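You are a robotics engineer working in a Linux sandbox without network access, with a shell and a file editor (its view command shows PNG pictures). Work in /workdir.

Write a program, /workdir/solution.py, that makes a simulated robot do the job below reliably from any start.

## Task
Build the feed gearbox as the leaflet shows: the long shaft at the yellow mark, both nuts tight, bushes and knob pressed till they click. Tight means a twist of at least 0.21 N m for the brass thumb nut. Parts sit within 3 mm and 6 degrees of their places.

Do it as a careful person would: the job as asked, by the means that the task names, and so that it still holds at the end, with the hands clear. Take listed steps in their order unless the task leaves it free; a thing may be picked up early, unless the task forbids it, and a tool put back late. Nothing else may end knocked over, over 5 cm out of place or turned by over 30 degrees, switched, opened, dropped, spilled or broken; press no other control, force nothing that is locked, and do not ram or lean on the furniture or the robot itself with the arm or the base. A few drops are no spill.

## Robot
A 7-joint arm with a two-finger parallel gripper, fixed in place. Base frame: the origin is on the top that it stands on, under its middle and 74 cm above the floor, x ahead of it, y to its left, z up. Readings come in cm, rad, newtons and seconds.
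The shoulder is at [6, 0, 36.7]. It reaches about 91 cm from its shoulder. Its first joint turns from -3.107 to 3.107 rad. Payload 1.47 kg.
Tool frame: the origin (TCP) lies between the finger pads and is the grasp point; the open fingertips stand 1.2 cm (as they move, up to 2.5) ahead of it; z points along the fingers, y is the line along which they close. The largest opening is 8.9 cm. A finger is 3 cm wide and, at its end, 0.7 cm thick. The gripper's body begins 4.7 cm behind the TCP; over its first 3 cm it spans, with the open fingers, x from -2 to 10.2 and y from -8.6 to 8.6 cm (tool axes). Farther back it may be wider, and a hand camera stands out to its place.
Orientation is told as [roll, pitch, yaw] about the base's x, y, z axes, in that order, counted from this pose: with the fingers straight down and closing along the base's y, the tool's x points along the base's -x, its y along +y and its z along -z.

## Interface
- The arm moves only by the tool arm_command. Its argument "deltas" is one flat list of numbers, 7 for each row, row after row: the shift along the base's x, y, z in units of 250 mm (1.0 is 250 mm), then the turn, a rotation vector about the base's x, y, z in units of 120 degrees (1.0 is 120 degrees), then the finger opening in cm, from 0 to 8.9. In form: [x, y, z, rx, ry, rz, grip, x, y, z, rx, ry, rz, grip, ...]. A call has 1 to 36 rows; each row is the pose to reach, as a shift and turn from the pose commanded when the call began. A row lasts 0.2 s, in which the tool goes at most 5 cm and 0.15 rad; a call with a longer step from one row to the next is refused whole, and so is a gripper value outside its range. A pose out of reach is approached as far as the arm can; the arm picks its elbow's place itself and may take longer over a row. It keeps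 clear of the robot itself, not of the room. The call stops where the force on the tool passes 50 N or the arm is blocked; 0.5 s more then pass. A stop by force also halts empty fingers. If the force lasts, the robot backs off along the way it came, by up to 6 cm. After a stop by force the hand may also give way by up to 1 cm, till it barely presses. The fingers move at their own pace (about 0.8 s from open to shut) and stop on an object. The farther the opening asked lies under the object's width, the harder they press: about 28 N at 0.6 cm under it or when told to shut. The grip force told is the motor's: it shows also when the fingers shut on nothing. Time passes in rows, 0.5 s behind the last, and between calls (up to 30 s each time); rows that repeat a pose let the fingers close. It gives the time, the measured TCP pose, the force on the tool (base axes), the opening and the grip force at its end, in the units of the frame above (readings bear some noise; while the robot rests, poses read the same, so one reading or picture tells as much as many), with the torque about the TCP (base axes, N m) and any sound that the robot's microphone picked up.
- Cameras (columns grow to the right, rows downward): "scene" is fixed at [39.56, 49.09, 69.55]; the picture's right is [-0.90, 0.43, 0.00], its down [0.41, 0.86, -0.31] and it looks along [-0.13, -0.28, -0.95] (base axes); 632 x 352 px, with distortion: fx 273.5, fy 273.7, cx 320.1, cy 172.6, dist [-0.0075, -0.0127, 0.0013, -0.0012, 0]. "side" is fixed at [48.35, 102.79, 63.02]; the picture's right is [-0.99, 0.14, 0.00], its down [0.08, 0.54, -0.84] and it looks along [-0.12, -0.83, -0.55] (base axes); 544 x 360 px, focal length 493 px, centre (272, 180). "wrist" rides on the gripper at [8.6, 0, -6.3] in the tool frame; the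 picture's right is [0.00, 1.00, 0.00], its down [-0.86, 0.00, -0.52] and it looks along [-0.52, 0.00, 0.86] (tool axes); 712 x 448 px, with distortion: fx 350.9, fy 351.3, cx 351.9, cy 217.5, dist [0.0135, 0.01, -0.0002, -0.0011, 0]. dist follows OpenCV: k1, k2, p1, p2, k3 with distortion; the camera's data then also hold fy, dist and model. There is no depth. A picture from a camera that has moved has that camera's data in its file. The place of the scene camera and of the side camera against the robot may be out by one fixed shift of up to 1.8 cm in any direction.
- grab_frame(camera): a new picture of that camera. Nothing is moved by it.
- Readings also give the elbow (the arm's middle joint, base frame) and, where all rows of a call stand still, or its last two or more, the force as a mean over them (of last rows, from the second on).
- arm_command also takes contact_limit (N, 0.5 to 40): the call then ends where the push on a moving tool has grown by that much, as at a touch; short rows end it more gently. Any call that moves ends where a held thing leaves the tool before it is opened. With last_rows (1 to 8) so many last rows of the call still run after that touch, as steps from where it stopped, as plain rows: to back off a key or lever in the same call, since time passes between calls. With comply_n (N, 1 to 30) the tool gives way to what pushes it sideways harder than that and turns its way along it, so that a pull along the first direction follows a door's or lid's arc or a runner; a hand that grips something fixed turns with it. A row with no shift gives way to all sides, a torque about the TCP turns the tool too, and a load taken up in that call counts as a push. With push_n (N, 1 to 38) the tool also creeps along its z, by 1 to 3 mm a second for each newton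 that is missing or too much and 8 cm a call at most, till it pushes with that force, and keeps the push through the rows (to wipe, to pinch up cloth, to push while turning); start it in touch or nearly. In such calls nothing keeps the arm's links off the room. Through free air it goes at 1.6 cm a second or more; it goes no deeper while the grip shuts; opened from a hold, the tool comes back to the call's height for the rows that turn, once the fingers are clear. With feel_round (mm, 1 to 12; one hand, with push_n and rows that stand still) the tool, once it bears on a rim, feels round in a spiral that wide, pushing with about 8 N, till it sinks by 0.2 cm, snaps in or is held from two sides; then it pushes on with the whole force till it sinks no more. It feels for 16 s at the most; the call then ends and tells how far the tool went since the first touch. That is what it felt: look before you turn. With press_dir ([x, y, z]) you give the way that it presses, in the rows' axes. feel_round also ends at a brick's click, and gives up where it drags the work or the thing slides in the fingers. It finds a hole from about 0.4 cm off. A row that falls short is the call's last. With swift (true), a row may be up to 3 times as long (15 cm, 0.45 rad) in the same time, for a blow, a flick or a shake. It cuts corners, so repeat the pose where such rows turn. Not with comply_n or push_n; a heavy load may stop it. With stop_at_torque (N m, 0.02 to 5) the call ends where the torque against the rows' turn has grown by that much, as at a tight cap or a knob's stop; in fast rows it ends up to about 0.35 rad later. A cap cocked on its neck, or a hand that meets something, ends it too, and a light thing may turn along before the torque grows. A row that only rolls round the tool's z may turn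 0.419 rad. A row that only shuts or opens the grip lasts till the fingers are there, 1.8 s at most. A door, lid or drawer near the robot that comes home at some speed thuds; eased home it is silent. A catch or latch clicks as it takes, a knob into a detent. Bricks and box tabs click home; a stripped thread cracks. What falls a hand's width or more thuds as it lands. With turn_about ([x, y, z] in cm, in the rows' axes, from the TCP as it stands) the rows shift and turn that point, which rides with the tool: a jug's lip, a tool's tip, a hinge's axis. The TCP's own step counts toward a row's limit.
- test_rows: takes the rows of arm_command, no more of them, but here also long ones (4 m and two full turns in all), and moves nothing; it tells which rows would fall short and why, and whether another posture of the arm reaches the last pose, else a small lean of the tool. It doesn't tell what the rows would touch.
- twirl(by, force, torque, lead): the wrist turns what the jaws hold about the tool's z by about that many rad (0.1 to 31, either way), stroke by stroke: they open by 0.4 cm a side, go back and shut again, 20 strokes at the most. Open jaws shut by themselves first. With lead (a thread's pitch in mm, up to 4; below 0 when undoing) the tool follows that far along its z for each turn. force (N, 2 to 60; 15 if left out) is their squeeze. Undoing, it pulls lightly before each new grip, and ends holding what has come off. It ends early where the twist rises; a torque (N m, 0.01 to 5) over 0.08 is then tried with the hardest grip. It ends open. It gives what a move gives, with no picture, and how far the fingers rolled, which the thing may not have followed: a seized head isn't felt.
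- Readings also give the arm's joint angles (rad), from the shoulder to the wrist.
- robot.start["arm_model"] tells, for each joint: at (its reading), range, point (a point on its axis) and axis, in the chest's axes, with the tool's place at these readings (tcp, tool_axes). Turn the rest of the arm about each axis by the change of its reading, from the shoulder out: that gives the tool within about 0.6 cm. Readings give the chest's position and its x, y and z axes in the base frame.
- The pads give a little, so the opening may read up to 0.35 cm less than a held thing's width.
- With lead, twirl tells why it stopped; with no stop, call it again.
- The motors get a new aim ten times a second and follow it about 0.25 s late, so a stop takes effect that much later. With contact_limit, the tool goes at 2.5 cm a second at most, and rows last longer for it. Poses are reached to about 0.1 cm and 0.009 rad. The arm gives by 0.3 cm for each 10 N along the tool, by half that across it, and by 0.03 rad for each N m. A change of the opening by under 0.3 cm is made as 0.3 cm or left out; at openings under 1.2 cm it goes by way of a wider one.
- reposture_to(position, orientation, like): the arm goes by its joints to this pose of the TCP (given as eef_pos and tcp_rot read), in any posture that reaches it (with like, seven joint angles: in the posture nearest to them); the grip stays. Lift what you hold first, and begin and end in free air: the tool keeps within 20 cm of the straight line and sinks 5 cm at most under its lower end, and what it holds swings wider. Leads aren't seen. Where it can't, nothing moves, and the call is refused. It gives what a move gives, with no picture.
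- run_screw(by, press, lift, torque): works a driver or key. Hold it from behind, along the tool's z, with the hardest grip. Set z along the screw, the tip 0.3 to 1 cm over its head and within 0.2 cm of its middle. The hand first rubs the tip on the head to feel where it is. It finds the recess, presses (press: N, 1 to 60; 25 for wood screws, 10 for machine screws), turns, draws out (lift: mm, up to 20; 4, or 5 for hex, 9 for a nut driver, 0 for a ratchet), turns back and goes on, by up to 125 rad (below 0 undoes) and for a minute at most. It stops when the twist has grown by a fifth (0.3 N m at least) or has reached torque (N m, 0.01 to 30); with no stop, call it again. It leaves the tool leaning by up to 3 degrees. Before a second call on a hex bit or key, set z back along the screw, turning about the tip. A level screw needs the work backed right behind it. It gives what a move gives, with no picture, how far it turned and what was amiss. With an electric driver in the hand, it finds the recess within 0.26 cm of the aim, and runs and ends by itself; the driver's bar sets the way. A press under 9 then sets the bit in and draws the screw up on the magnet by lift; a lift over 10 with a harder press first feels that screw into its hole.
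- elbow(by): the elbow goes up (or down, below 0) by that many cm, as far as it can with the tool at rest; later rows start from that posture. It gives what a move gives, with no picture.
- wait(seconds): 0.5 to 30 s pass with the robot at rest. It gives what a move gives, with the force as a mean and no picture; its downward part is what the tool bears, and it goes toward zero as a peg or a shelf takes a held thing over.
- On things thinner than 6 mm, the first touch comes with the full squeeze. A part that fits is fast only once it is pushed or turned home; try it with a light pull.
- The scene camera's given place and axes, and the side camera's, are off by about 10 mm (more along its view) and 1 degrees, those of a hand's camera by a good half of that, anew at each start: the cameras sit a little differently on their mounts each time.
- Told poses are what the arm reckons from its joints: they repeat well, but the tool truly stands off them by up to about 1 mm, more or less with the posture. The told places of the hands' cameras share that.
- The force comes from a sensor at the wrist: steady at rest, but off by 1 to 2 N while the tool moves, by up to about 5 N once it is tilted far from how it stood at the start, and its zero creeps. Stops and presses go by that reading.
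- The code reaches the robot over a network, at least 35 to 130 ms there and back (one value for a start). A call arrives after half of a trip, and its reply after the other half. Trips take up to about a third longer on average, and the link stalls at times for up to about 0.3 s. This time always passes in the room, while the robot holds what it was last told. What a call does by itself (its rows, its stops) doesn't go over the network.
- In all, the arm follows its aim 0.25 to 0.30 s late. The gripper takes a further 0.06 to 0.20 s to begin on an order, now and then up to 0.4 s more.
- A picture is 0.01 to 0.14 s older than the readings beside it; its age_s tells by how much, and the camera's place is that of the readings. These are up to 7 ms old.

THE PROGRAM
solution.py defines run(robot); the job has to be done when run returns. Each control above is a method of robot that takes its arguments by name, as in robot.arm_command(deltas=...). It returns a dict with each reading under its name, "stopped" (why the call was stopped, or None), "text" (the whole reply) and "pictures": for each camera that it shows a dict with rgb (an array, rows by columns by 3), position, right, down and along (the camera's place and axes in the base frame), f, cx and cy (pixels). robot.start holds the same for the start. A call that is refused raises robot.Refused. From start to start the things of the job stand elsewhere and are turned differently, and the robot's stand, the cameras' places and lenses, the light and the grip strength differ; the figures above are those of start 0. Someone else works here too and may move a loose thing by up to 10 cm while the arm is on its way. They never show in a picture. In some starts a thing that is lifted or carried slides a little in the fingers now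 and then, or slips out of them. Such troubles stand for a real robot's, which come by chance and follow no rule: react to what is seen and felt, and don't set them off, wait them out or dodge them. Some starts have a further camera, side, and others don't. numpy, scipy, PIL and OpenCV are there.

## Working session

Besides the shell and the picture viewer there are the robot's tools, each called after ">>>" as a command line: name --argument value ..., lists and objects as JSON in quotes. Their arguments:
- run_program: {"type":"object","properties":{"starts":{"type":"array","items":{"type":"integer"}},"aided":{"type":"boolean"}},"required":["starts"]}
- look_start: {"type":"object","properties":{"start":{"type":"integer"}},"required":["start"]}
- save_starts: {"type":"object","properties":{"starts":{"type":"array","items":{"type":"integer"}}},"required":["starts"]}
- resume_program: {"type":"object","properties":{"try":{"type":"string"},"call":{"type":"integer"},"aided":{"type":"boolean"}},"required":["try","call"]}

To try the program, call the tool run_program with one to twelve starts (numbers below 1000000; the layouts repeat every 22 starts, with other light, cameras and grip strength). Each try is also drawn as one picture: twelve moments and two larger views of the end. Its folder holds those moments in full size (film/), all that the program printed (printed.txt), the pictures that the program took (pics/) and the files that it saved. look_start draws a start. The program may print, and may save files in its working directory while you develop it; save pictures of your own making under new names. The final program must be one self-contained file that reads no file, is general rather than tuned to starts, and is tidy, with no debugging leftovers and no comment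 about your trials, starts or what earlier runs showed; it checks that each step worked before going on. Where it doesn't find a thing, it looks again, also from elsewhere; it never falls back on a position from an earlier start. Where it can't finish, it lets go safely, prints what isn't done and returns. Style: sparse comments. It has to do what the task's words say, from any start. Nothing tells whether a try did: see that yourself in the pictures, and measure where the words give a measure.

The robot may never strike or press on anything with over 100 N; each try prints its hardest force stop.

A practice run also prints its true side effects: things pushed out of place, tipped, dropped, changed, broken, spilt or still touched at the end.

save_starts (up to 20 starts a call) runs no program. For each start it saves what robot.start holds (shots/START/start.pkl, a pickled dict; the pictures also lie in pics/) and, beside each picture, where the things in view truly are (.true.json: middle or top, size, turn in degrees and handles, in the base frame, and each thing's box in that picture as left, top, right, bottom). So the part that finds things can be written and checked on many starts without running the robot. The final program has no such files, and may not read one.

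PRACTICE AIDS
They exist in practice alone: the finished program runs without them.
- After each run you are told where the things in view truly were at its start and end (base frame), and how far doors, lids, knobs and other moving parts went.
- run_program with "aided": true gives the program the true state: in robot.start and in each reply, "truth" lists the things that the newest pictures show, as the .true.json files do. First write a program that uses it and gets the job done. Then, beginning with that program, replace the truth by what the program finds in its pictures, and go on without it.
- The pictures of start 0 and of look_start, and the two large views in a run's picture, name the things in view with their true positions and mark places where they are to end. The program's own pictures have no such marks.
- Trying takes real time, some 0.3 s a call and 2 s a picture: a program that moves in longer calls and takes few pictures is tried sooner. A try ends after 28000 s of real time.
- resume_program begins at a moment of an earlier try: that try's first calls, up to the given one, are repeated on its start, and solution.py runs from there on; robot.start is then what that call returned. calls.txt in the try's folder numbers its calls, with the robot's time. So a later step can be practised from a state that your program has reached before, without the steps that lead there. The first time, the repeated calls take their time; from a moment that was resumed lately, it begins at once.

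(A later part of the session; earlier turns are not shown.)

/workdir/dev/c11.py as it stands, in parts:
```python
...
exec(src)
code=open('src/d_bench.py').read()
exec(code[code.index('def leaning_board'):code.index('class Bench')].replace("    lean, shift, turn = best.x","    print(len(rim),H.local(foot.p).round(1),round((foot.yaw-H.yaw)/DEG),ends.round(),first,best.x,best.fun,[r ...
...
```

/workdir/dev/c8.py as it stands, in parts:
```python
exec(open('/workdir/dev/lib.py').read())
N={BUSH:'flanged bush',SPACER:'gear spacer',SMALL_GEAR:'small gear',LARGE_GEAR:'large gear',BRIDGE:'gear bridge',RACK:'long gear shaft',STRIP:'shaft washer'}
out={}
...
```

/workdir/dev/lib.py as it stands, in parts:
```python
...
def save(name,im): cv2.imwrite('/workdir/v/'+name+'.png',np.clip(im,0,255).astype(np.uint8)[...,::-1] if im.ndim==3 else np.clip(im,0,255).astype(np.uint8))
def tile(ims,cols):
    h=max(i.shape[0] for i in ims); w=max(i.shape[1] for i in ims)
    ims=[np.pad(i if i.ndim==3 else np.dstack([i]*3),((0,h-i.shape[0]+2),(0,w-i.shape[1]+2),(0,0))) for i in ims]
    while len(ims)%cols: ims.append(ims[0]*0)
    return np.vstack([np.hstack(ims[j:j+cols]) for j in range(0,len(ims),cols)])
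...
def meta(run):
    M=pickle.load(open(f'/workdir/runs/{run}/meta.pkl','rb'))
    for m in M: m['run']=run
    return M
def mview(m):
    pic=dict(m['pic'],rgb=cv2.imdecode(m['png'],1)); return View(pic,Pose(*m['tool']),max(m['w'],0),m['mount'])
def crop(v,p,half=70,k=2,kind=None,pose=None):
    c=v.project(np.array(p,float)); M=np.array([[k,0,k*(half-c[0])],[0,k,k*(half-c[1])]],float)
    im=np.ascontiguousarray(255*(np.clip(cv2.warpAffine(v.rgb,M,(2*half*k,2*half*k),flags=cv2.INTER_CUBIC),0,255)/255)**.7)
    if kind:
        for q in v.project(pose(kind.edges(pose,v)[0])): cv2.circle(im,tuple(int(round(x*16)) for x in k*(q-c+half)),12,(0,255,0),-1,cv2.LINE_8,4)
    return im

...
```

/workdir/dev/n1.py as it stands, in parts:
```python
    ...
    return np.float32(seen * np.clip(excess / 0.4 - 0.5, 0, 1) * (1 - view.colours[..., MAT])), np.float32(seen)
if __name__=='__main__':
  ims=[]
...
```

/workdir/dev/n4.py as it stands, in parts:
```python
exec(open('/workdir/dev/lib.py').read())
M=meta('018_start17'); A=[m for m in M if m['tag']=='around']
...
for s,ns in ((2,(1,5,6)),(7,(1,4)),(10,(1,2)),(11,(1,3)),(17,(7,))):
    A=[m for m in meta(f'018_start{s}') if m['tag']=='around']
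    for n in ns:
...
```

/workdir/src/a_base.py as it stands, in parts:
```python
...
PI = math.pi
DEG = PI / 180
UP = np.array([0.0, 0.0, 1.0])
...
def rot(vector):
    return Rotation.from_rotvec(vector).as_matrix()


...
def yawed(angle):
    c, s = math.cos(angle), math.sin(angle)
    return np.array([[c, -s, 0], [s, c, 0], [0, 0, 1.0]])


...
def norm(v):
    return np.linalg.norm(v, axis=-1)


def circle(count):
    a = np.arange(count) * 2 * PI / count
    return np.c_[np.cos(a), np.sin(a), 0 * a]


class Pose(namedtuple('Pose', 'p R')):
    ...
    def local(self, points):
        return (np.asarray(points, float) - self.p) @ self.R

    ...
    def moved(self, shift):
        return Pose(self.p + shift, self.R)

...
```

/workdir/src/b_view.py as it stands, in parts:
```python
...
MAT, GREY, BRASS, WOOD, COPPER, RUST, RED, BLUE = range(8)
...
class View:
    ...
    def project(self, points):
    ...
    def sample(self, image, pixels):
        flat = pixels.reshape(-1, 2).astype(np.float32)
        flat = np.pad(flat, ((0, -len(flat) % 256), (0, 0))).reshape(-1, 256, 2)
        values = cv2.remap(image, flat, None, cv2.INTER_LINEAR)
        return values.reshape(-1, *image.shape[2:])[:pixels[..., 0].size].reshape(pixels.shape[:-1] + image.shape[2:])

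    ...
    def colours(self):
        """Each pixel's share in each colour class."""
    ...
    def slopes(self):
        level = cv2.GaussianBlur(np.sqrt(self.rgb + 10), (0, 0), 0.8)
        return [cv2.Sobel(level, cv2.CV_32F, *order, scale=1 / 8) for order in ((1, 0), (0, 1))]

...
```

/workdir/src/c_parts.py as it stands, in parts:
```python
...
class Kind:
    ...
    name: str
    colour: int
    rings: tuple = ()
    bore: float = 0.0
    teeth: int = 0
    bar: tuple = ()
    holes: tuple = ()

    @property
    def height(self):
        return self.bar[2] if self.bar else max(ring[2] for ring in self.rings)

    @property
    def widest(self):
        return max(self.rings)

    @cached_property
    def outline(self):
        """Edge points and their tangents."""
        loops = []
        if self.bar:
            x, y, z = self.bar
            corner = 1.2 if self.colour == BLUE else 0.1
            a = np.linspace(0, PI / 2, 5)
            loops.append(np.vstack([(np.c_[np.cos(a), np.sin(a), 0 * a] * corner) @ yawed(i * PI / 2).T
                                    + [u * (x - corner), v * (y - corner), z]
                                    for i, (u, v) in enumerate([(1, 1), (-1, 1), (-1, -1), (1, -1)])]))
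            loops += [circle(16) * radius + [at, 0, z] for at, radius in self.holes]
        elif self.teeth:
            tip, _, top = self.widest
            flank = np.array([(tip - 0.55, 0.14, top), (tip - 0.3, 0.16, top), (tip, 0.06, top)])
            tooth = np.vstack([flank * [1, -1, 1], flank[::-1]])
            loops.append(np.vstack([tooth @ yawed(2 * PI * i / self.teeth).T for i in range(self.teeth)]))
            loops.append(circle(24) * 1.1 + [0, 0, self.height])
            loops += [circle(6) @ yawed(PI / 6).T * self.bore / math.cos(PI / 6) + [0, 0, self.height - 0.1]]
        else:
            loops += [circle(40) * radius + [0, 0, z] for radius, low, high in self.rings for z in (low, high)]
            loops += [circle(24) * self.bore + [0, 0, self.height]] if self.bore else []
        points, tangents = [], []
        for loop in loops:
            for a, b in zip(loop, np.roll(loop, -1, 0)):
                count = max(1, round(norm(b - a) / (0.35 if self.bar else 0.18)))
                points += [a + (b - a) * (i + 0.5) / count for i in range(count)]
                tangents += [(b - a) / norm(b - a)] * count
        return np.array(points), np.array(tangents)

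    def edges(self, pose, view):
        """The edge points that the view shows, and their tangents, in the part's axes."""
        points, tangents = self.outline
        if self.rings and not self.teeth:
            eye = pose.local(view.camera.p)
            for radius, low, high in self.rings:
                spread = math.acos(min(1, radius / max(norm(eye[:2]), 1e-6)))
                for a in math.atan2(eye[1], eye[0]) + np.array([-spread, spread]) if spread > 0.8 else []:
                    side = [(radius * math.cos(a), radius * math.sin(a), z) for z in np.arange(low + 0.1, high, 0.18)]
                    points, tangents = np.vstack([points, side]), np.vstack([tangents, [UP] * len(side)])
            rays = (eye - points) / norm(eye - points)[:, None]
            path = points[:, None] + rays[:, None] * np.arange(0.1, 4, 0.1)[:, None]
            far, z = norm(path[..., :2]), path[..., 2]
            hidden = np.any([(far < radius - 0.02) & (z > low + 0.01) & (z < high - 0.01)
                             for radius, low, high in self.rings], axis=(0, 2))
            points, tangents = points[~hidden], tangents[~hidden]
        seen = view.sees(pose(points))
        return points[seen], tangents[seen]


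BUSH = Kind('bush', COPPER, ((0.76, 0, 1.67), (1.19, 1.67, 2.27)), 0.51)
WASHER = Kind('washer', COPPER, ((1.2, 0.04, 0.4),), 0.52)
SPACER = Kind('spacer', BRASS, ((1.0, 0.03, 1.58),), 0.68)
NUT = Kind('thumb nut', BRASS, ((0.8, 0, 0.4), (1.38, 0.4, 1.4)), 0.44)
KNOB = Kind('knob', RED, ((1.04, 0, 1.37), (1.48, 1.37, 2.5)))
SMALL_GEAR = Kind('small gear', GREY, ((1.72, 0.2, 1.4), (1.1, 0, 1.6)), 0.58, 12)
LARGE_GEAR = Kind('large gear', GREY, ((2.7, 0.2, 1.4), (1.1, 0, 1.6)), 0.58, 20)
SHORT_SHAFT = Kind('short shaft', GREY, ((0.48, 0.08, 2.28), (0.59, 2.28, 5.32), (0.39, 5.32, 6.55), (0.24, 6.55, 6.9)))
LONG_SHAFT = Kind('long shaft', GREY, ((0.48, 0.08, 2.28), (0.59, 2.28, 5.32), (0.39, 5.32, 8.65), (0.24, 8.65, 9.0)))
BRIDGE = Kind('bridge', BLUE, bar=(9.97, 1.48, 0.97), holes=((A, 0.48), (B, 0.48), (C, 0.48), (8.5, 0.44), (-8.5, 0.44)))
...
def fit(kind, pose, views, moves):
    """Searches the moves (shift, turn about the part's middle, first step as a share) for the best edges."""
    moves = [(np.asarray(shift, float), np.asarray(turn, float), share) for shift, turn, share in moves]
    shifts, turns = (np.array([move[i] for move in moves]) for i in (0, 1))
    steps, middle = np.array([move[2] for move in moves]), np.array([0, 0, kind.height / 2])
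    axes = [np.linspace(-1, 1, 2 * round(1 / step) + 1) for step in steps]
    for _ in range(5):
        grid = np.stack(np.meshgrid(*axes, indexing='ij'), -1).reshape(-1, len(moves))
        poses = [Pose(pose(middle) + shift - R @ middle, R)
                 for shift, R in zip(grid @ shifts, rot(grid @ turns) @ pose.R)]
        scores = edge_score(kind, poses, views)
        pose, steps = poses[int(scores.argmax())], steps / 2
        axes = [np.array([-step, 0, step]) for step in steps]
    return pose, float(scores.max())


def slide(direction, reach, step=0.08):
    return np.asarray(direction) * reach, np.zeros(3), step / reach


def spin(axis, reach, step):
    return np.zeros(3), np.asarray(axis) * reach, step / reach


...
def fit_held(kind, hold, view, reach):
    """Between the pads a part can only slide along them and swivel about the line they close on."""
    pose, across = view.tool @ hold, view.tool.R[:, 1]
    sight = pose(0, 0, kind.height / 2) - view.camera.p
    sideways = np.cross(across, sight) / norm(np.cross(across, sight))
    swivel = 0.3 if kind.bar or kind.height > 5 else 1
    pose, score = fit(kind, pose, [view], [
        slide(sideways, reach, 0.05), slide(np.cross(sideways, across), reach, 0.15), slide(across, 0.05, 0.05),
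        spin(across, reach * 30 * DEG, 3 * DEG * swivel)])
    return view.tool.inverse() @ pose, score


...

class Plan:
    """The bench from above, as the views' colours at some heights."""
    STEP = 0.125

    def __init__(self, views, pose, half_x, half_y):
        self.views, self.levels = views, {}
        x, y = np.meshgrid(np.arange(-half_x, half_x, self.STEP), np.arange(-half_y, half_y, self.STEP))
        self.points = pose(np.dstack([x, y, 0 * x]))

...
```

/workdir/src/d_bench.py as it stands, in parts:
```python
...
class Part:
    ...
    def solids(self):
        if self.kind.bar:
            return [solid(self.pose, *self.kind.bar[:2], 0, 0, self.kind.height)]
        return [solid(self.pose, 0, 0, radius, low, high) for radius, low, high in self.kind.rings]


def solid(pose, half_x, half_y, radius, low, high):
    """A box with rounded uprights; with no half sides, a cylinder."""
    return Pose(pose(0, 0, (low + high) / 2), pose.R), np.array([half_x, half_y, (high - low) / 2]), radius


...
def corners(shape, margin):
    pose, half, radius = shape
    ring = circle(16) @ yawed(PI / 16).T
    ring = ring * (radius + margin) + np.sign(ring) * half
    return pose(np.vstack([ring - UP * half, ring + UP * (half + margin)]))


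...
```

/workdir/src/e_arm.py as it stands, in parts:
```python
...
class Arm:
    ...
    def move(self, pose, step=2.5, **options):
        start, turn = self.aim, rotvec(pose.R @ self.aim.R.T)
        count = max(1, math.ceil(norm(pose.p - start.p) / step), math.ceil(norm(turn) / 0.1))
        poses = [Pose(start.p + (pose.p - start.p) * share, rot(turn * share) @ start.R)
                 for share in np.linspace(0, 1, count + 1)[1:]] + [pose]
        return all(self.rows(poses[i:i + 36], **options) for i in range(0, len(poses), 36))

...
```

View /workdir/v/cls.png

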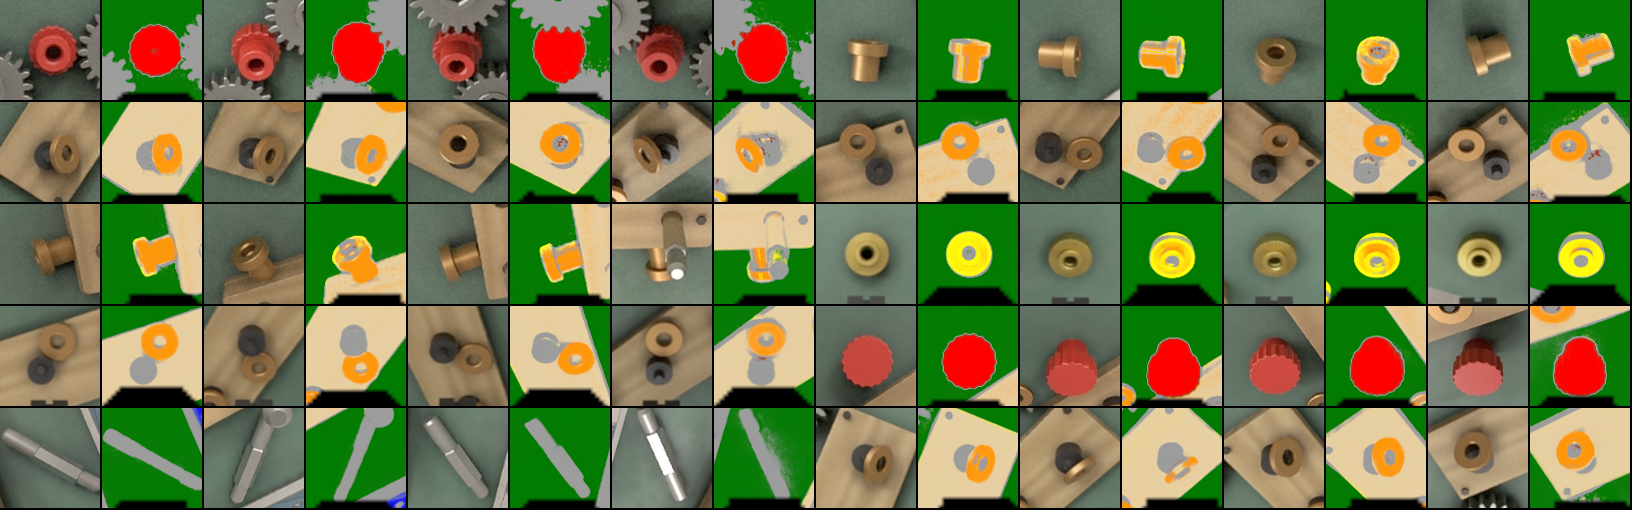

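```bash
cd /workdir && python - <<'EOF'
s=open('src/c_parts.py').read()
s=s.replace('''    @cached_property
    def outline(self):''','''    @property
    def middle(self):
        return UP * self.height / 2

    @property
    def radius(self):
        """Of the sphere round the part."""
        return math.hypot(self.bar[0] if self.bar else self.widest[0], self.height / 2)

    @property
    def reversible(self):
        return bool(self.bar or self.teeth) or len(self.rings) == 1

    def solids(self, pose):
        if self.bar:
            return [solid(pose, *self.bar[:2], 0, 0, self.height)]
        return [solid(pose, 0, 0, radius, low, high) for radius, low, high in self.rings]

    @cached_property
    def outline(self):''')
s=s.replace("loops += [circle(24) * self.bore + [0, 0, self.height]] if self.bore else []",
            "loops += [circle(24) * self.bore + [0, 0, z] for z in (0, self.height) if self.bore]")
s=s.replace('''        points, tangents = self.outline
        if self.rings and not self.teeth:
            eye = pose.local(view.camera.p)
''','''        (points, tangents), eye = self.outline, pose.local(view.camera.p)
        if self.bar or self.teeth:
            points = points if eye[2] > 0 else points * [1, 1, -1] + 2 * self.middle
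        else:
''')
s=s.replace("steps, middle = np.array([move[2] for move in moves]), np.array([0, 0, kind.height / 2])","steps, middle = np.array([move[2] for move in moves]), kind.middle")
s=s.replace("pose(0, 0, kind.height / 2) - view","pose(kind.middle) - view")
s=s.replace('''class Plan:''','''def attitudes(kind):
    """Turns that sample the ways in which a part can come to lie."""
    step = 0.5 / kind.radius
    if kind.bar:
        leans = [(0, 0), (0, 0.08), (0, -0.08), (0.35, 0), (-0.35, 0), (PI / 2, 0)]
        return [yawed(yaw) @ rot([*lean, 0]) for yaw in np.arange(0, PI, step) for lean in leans]
    top = PI / 2 if kind.reversible else PI
    leans = np.linspace(0, top, 1 + round(top / step)) if kind.radius < 3.4 else np.array([0, 65, 78, 90, 102, 115]) * DEG
    return [yawed(yaw) @ rot([0, lean, 0]) for lean in leans
            for yaw in np.linspace(0, 2 * PI, max(1, round(2 * PI * math.sin(lean) / step)), endpoint=False)]


class Matcher:
    """Slides a part's colour and edges over a view, to score many places of its middle at once."""

    def __init__(self, kind, view, spot, places):
        self.kind, self.view, self.middle = kind, view, view.project(spot)
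        self.scale = 7 * norm(view.camera.p - spot) / view.focal[0]
        self.half = int(8.5 * kind.radius) + 4
        self.places = (view.project(places) - self.middle) * self.scale
        spare = int(abs(self.places).max()) + 2
        self.places += spare
        slope = view.slopes[0] + 1j * view.slopes[1]
        edges = (slope ** 2).sum(2) / (norm(abs(slope)) + 0.35) ** 2
        own = view.colours[..., kind.colour] + 0.3 * (1 - view.colours.sum(2))
        if kind.colour in (BRASS, COPPER):
            own += 0.5 * view.colours[..., BRASS + COPPER - kind.colour]
        image = cv2.GaussianBlur(np.float32(np.dstack([own, edges.real, edges.imag])), (0, 0), 0.6 / self.scale)
        side = np.arange(-spare - self.half, spare + self.half + 1) / self.scale
        self.window = view.sample(image, self.middle + np.dstack(np.meshgrid(side, side)))

    def pixels(self, points):
        return np.clip(np.int32((self.view.project(points) - self.middle) * self.scale + self.half + 0.5), 0, 2 * self.half)

    def scores(self, pose):
        mask = np.zeros((2 * self.half + 1,) * 2, np.float32)
        for shape in self.kind.solids(pose):
            cv2.fillConvexPoly(mask, cv2.convexHull(self.pixels(corners(shape, -0.05))), 1)
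        halo, edges = cv2.dilate(mask, None, iterations=2) - mask, np.zeros(mask.shape, complex)
        points, tangents = self.kind.edges(pose, self.view)
        along = (self.view.project(pose(points + 0.02 * tangents)) - self.view.project(pose(points))) @ [1, 1j]
        np.add.at(edges, tuple(self.pixels(pose(points)).T[::-1]), -np.exp(2j * np.angle(along)) * 2 / (len(points) + 10))
        template = np.float32(np.dstack([mask / mask.sum() - halo / halo.sum(), edges.real, edges.imag]))
        return self.view.sample(cv2.matchTemplate(self.window, template, cv2.TM_CCORR), self.places)


def recognise(kind, spot, places, views):
    """The pose, in any attitude and with its middle near one of the places, that the views bear out best."""
    matchers, rough = [Matcher(kind, view, spot, places) for view in views], []
    for R in attitudes(kind):
        pose = Pose(spot - R @ kind.middle, R)
        lowest = min(corners(shape, 0)[:, 2].min() for shape in kind.solids(pose)) + places[:, 2] - spot[2]
        scores = np.mean([matcher.scores(pose) for matcher in matchers], 0) * (lowest > -0.25)
        rough.append((scores.max(), pose.moved(places[scores.argmax()] - spot)))
    fine, tried = [], []
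    for likeness, pose in sorted(rough, key=lambda entry: -entry[0]):
        if len(tried) < 6 and all(pose.R[:, 2] @ other.R[:, 2] < 0.9 for other in tried):
            tried.append(pose)
            pose, score = refine(kind, pose, views)
            fine.append((score + 0.5 * likeness, pose, score, likeness))
    return max(fine, key=lambda entry: entry[0])


def refine(kind, pose, views):
    turn = 0.2 / kind.radius
    moves = [slide(axis, 0.12, 0.12) for axis in np.eye(3)] + [spin(axis, turn, turn) for axis in pose.R.T[:2]]
    if kind.teeth:
        pose = fit(kind, pose, views, [spin(pose.R[:, 2], PI / kind.teeth, PI / kind.teeth / 4)])[0]
    if kind.teeth or kind.bar:
        moves.append(spin(pose.R[:, 2], turn / 2, turn / 2))
    return fit(kind, pose, views, moves)


class Plan:''')
open('src/c_parts.py','w').write(s)
s=open('src/d_bench.py').read()
a=s.index("        if self.kind.bar:\n            return [solid(self.pose"); b=s.index("def solid(")
s=s[:a]+"        return self.kind.solids(self.pose)\n\n\n"+s[b:]
open('src/d_bench.py','w').write(s)
EOF
cat > dev/n5.py <<'EOF'
exec(open('/workdir/dev/lib.py').read())
NAMES={'long gear shaft':LONG_SHAFT,'short gear shaft':SHORT_SHAFT,'shaft washer':WASHER,'small gear':SMALL_GEAR,'large gear':LARGE_GEAR,'gear spacer':SPACER,'gear bridge':BRIDGE,'flanged bush':BUSH}
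EXTRA={(0,1):KNOB,(0,2):NUT,(2,1):KNOB,(2,2):NUT,(4,2):KNOB,(6,1):KNOB,(7,2):KNOB,(7,3):NUT,(10,0):KNOB,(10,1):NUT,(11,1):KNOB,(12,1):KNOB,(12,6):NUT,(17,1):NUT}
def cases(starts):
  for s in starts:
    A=[m for m in meta(f'018_start{s}') if m['tag']=='around']
    T={(t['name'],tuple(t['centre'])):t for m in A for t in m['truth']}.values()
    for n in sorted({m['n'] for m in A}):
        ms=[m for m in A if m['n']==n]; c=ms[0]['cloud'].mean(0)
        t=min(T,key=lambda t:norm(np.array(t['centre'][:2])-c[:2])); d=norm(np.array(t['centre'][:2])-c[:2])
        if (s,n) in EXTRA: yield s,n,ms,c,EXTRA[s,n],None
        elif d<2.2: yield s,n,ms,c,NAMES[t['name']],t
if __name__=='__main__':
  ims=[]
  for s,n,ms,c,kind,t in cases([int(x) for x in sys.argv[2:]]):
    V=[mview(m) for m in ms]; t0=time.time()
    r=min(kind.radius,2.5); spot=c+UP*.4
    places=spot+np.mgrid[-r:r:.15,-r:r:.15,-1.0:1.6:.15].reshape(3,-1).T
    tot,pose,score,like=recognise(kind,spot,places,V); mid=pose(kind.middle)
    tilt=math.acos(np.clip(pose.R[2,2],-1,1))/DEG
    print(f'{s}.{n} {kind.name:12s} {score:.2f} {like:.2f} tilt {tilt:.0f}',(t['tilt'],(mid-t['centre']).round(2).tolist()) if t else mid.round(2),f'{time.time()-t0:.0f}s',flush=True)
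    im=crop(V[1],mid,55 if kind.radius<3.4 else 110,2,kind,pose); im=cv2.resize(im,(160,160),interpolation=cv2.INTER_AREA); cv2.putText(im,f'{s}.{n}',(2,12),0,.4,(255,255,255)); ims.append(im)
  save(sys.argv[1],tile(ims,8))
EOF
(python dev/n5.py ra 0 2 4 6 7 > /tmp/a.txt 2>&1 & python dev/n5.py rb 8 10 11 12 17 > /tmp/b.txt 2>&1; wait); cat /tmp/a.txt /tmp/b.txt
```

```text
0.0 large gear   0.69 0.97 tilt 2 (180, [-0.1, 0.07, -0.04]) 19s
0.1 knob         0.64 1.42 tilt 180 [23.34  6.54  1.33] 11s
0.2 thumb nut    0.74 1.25 tilt 1 [50.05 48.93  0.41] 7s
0.3 short shaft  0.41 0.76 tilt 90 (90, [-0.09, -0.03, -0.05]) 18s
0.4 bush         0.57 0.94 tilt 73 (76, [-0.06, 0.0, -0.0]) 8s
0.5 spacer       0.78 1.15 tilt 1 (180, [-0.12, 0.03, -0.03]) 3s
0.6 small gear   0.52 0.69 tilt 3 (0, [0.03, 0.05, -0.03]) 10s
2.0 long shaft   0.54 1.02 tilt 90 (90, [-0.03, -0.07, 0.01]) 25s
2.1 knob         0.60 1.32 tilt 179 [25.79  9.11  1.33] 11s
2.2 thumb nut    0.67 1.16 tilt 5 [18.34 31.98  0.45] 7s
2.3 small gear   0.38 0.66 tilt 4 (180, [0.02, -0.01, 0.01]) 10s
2.4 spacer       0.77 1.13 tilt 1 (0, [-0.03, 0.01, -0.03]) 3s
2.5 bush         0.57 0.85 tilt 77 (76, [-0.05, -0.08, -0.02]) 7s
2.6 washer       0.62 1.07 tilt 51 (48, [-0.08, -0.01, 0.04]) 3s
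4.0 bridge       0.77 1.47 tilt 1 (0, [-0.05, 0.08, -0.07]) 49s
4.1 washer       0.63 1.10 tilt 3 (180, [-0.05, 0.09, -0.07]) 3s
4.2 knob         0.59 1.18 tilt 70 [37.6   9.67  1.36] 10s
4.3 bush         0.67 1.21 tilt 179 (180, [-0.01, 0.06, -0.1]) 8s
4.4 spacer       0.76 1.15 tilt 0 (0, [-0.07, 0.08, -0.03]) 4s
6.0 large gear   0.65 1.02 tilt 1 (0, [-0.02, 0.14, 0.0]) 20s
6.1 knob         0.65 1.25 tilt 89 [27.12 22.04  1.52] 11s
6.2 short shaft  0.46 0.86 tilt 92 (90, [-0.09, 0.02, 0.02]) 18s
6.3 bush         0.72 1.20 tilt 0 (0, [-0.0, 0.05, -0.11]) 8s
6.4 washer       0.73 1.26 tilt 28 (28, [-0.02, 0.16, 0.08]) 3s
6.5 small gear   0.46 0.79 tilt 3 (0, [-0.11, 0.05, -0.01]) 10s
6.7 spacer       0.78 1.20 tilt 3 (0, [-0.02, 0.05, -0.01]) 3s
7.0 long shaft   0.47 0.84 tilt 90 (90, [-0.06, -0.06, -0.02]) 24s
7.1 washer       0.67 1.11 tilt 3 (0, [-0.04, 0.07, -0.05]) 3s
7.2 knob         0.56 1.20 tilt 4 [31.56 23.16  1.54] 10s
7.3 thumb nut    0.78 1.24 tilt 0 [50.25 42.92  0.79] 7s
7.4 bush         0.44 0.73 tilt 80 (84, [-0.05, -0.03, 0.12]) 7s
7.5 spacer       0.78 1.15 tilt 1 (0, [-0.05, 0.03, -0.02]) 3s
7.6 small gear   0.51 0.80 tilt 1 (0, [-0.1, 0.07, -0.01]) 10s
8.1 bush         0.70 1.18 tilt 179 (180, [0.13, -0.1, -0.09]) 8s
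8.2 spacer       0.78 1.14 tilt 1 (180, [0.15, -0.06, -0.06]) 3s
10.0 knob         0.58 1.35 tilt 179 [25.16 10.05  1.39] 11s
10.1 thumb nut    0.73 1.29 tilt 0 [44.44 54.27  0.47] 7s
10.2 washer       0.56 1.04 tilt 2 (0, [-0.0, 0.13, -0.07]) 3s
10.3 spacer       0.76 1.20 tilt 0 (180, [0.02, 0.13, -0.03]) 3s
10.4 bush         0.50 0.87 tilt 76 (76, [0.0, 0.12, 0.06]) 8s
10.5 small gear   0.48 0.76 tilt 3 (180, [-0.06, 0.11, -0.03]) 10s
11.0 large gear   0.71 1.09 tilt 8 (171, [0.12, 0.13, 0.0]) 20s
11.1 knob         0.70 1.46 tilt 1 [25.56  3.89  1.36] 10s
11.2 bush         0.56 0.97 tilt 74 (76, [0.13, 0.1, 0.05]) 8s
11.3 short shaft  0.42 0.73 tilt 90 (90, [0.11, 0.06, -0.08]) 17s
11.4 washer       0.77 1.27 tilt 1 (180, [0.12, 0.07, -0.07]) 3s
11.6 spacer       0.78 1.16 tilt 1 (180, [0.07, 0.06, -0.03]) 3s
11.7 small gear   0.52 0.70 tilt 3 (0, [0.02, 0.05, -0.02]) 10s
12.0 large gear   0.60 1.03 tilt 1 (180, [-0.03, -0.04, -0.02]) 20s
12.1 knob         0.70 1.51 tilt 1 [26.8   3.36  1.33] 10s
12.2 washer       0.81 1.35 tilt 1 (0, [-0.09, -0.07, -0.04]) 3s
12.3 spacer       0.74 1.12 tilt 1 (180, [-0.13, -0.04, -0.06]) 4s
12.4 small gear   0.49 0.76 tilt 5 (180, [-0.11, -0.1, -0.02]) 10s
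12.6 thumb nut    0.77 1.28 tilt 1 [39.15  9.07  0.77] 7s
17.1 thumb nut    0.73 1.26 tilt 0 [49.63 45.81  0.43] 7s
17.2 short shaft  0.50 0.86 tilt 93 (90, [-0.06, -0.13, 0.0]) 18s
17.3 bush         0.68 1.22 tilt 179 (180, [0.04, -0.07, -0.04]) 8s
17.4 small gear   0.40 0.75 tilt 26 (27, [-0.05, -0.0, 0.02]) 11s
17.6 large gear   0.68 0.90 tilt 2 (0, [0.03, -0.03, -0.05]) 20s
17.7 washer       0.59 0.90 tilt 53 (52, [-0.06, -0.02, -0.01]) 3s
```

```bash
cd /workdir && for s in 1 3 5 9; do echo "-- $s"; grep "^   grasp\|^   hold\|^   sink\|^   touch" runs/017_start$s/log.txt | awk '/grasp/{k=$2" "$3} /hold/{printf "%s: %s", k, $0} /sink/{printf " | %s %s", $2,$3} /grasp/{print ""}' | grep hold | cut -c1-150; done; grep -h "twir" runs/017_start5/log.txt runs/016_start2/log.txt | cut -c1-330
```

```text
-- 1
bush [54.02,:    hold [0.019, -0.025, -0.003] -0.94 0.60 0.49 | 1.05 1.13
bush [68.1,:    hold [0.01, -0.025, 0.132] 0.19 0.59 0.36 | 1.05 1.29
bush [50.44,:    hold [0.011, -0.05, -0.031] -0.56 0.60 0.57 | 1.05 1.14
-- 3
bush [52.74,:    hold [-0.01, -0.056, -0.02] -0.19 0.49 0.41 | 1.05 1.10
bush [62.8,:    hold [0.049, -0.075, -0.041] -0.19 0.57 0.44 | 1.05 2.49 | 1.05 2.57 | 1.05 2.59 | 1.05 1.09
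-- 5
bush [62.76,:    hold [-0.038, 0.056, 0.01] 0.37 0.58 0.48 | 1.05 1.09
bush [71.29,:    hold [0.046, 0.069, -0.072] 0.00 0.59 0.52 | 1.05 1.08
bush [75.67,:    hold [0.063, 0.056, 0.19] -0.56 0.57 0.24 | 1.05 1.38
long shaft:    hold [0.656, -0.019, 0.005] 9.84 0.42 0.32 | 1.02 1.02
short shaft:    hold [-0.042, 0.059, -0.096] -0.84 0.43 0.31 | 1.02 1.00
short shaft:    hold [-0.014, 0.009, -0.106] -0.51 0.44 0.38 | 1.02 0.99
small gear:    hold [-0.221, 0.037, 0.319] -2.81 0.48 0.23 | 4.92 4.68 | 3.30 3.54
large gear:    hold [-0.032, 0.044, 0.026] -1.31 0.58 0.46 | 4.92 4.65 | 3.30 3.36
spacer [28.09,:    hold [-0.245, 0.031, 0.208] -0.94 0.68 0.61 | 3.30 3.32
spacer [75.22,:    hold [-0.211, 0.044, 0.144] -1.69 0.67 0.57 | 4.90 4.91
small gear:    hold [-0.149, 0.066, 0.105] -2.06 0.53 0.38 | 6.52 6.26 | 4.90 4.92
large gear:    hold [-0.026, -0.034, -0.025] -0.75 0.51 0.44 | 6.52 6.20 | 4.90 4.91
washer [30.47,:    hold [-0.192, 0.031, 0.21] 2.44 0.60 0.53 | 7.10 6.80
washer [24.95,:    hold [-0.171, 0.012, 0.134] 0.19 0.58 0.51 | 7.10 6.78
washer [19.52,:    hold [-0.289, 0.047, 0.188] -2.44 0.63 0.43 | 7.10 6.82
bridge [41.11,:    hold [-0.025, 0.022, 0.12] -0.79 0.67 0.59 | 7.00 6.98
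thumb nut:    hold [-0.016, 0.072, -0.013] -1.31 0.70 0.54 | 8.70 8.68
thumb nut:    hold [0.068, 0.072, -0.099] -0.38 0.67 0.60 | 8.70 8.65
knob [49.21,:    hold [-0.038, 0.072, 0.039] 0.75 0.55 0.46 | 8.72 8.74
-- 9
bush [56.89,:    hold [-0.074, 0.006, 0.094] -0.38 0.58 0.51 | 1.05 1.13
bush [29.98,:    hold [-0.049, -0.031, 0.002] -0.56 0.61 0.57 | 1.05 1.13
#557 twir {'by': 31, 'force': 15, 'torque': 0.3, 'lead': 1.25} t995 p[57.59, -7.57, 11.39] yaw-25.5 F[0.1, -1.1, 0.8] Tz0.01 w4.2 q0.5 0.6 -0.7 2.0 0.6 0.7 3.0 fingers rolled: 19.199 | strokes: 7
#558 twir {'by': 31, 'force': 15, 'torque': 0.3, 'lead': 1.25} t1063 p[57.62, -7.63, 11.25] yaw123.6 F[-0.1, -0.9, 0.9] Tz0.02 w4.2 q0.1 0.5 -0.2 2.0 0.2 0.6 0.7 fingers rolled: 14.015 | strokes: 7 | stopped: the twist at the wrist rose to the torque asked for
#581 twir {'by': 31, 'force': 15, 'torque': 0.3, 'lead': 1.25} t1156 p[40.43, -7.57, 11.29] yaw4.5 F[0.2, -0.9, 0.8] Tz0.01 w4.16 q0.2 0.1 -0.4 2.7 0.1 0.4 2.7 fingers rolled: 18.675 | strokes: 7
#582 twir {'by': 31, 'force': 15, 'torque': 0.3, 'lead': 1.25} t1225 p[40.42, -7.6, 10.94] yaw112.7 F[0.1, -1.1, 0.5] Tz0.02 w4.2 q-0.0 0.1 -0.2 2.7 0.1 0.4 0.9 fingers rolled: 14.469 | strokes: 7 | stopped: the twist at the wrist rose to the torque asked for
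#490 twir {'by': 31, 'force': 15, 'torque': 0.3, 'lead': 1.25} t891 p[46.03, 28.32, 11.28] yaw19.3 F[-0.4, 0.3, -0.2] Tz0.01 w4.17 q1.2 0.5 -0.6 2.1 0.5 0.6 3.1 fingers rolled: 19.024 | strokes: 7
#491 twir {'by': 31, 'force': 15, 'torque': 0.3, 'lead': 1.25} t969 p[46.06, 28.33, 11.08] yaw-169.3 F[-0.3, 0.1, -0.5] Tz0.0 w4.2 q fingers rolled: 13.928 | strokes: 8 | stopped: the twist at the wrist rose to the torque asked for
#514 twir {'by': 31, 'force': 15, 'torque': 0.3, 'lead': 1.25} t1060 p[33.92, 16.23, 11.19] yaw54.7 F[-0.3, 0.2, -0.5] Tz0.01 w4.2 q fingers rolled: 18.5 | strokes: 7
#515 twir {'by': 31, 'force': 15, 'torque': 0.3, 'lead': 1.25} t1129 p[33.88, 16.12, 10.83] yaw117.1 F[-0.4, 0.5, -0.7] Tz0.01 w4.2 q0.3 0.0 0.2 2.8 -0.0 0.3 1.6 fingers rolled: 14.416 | strokes: 7 | stopped: the twist at the wrist rose to the torque asked for
```

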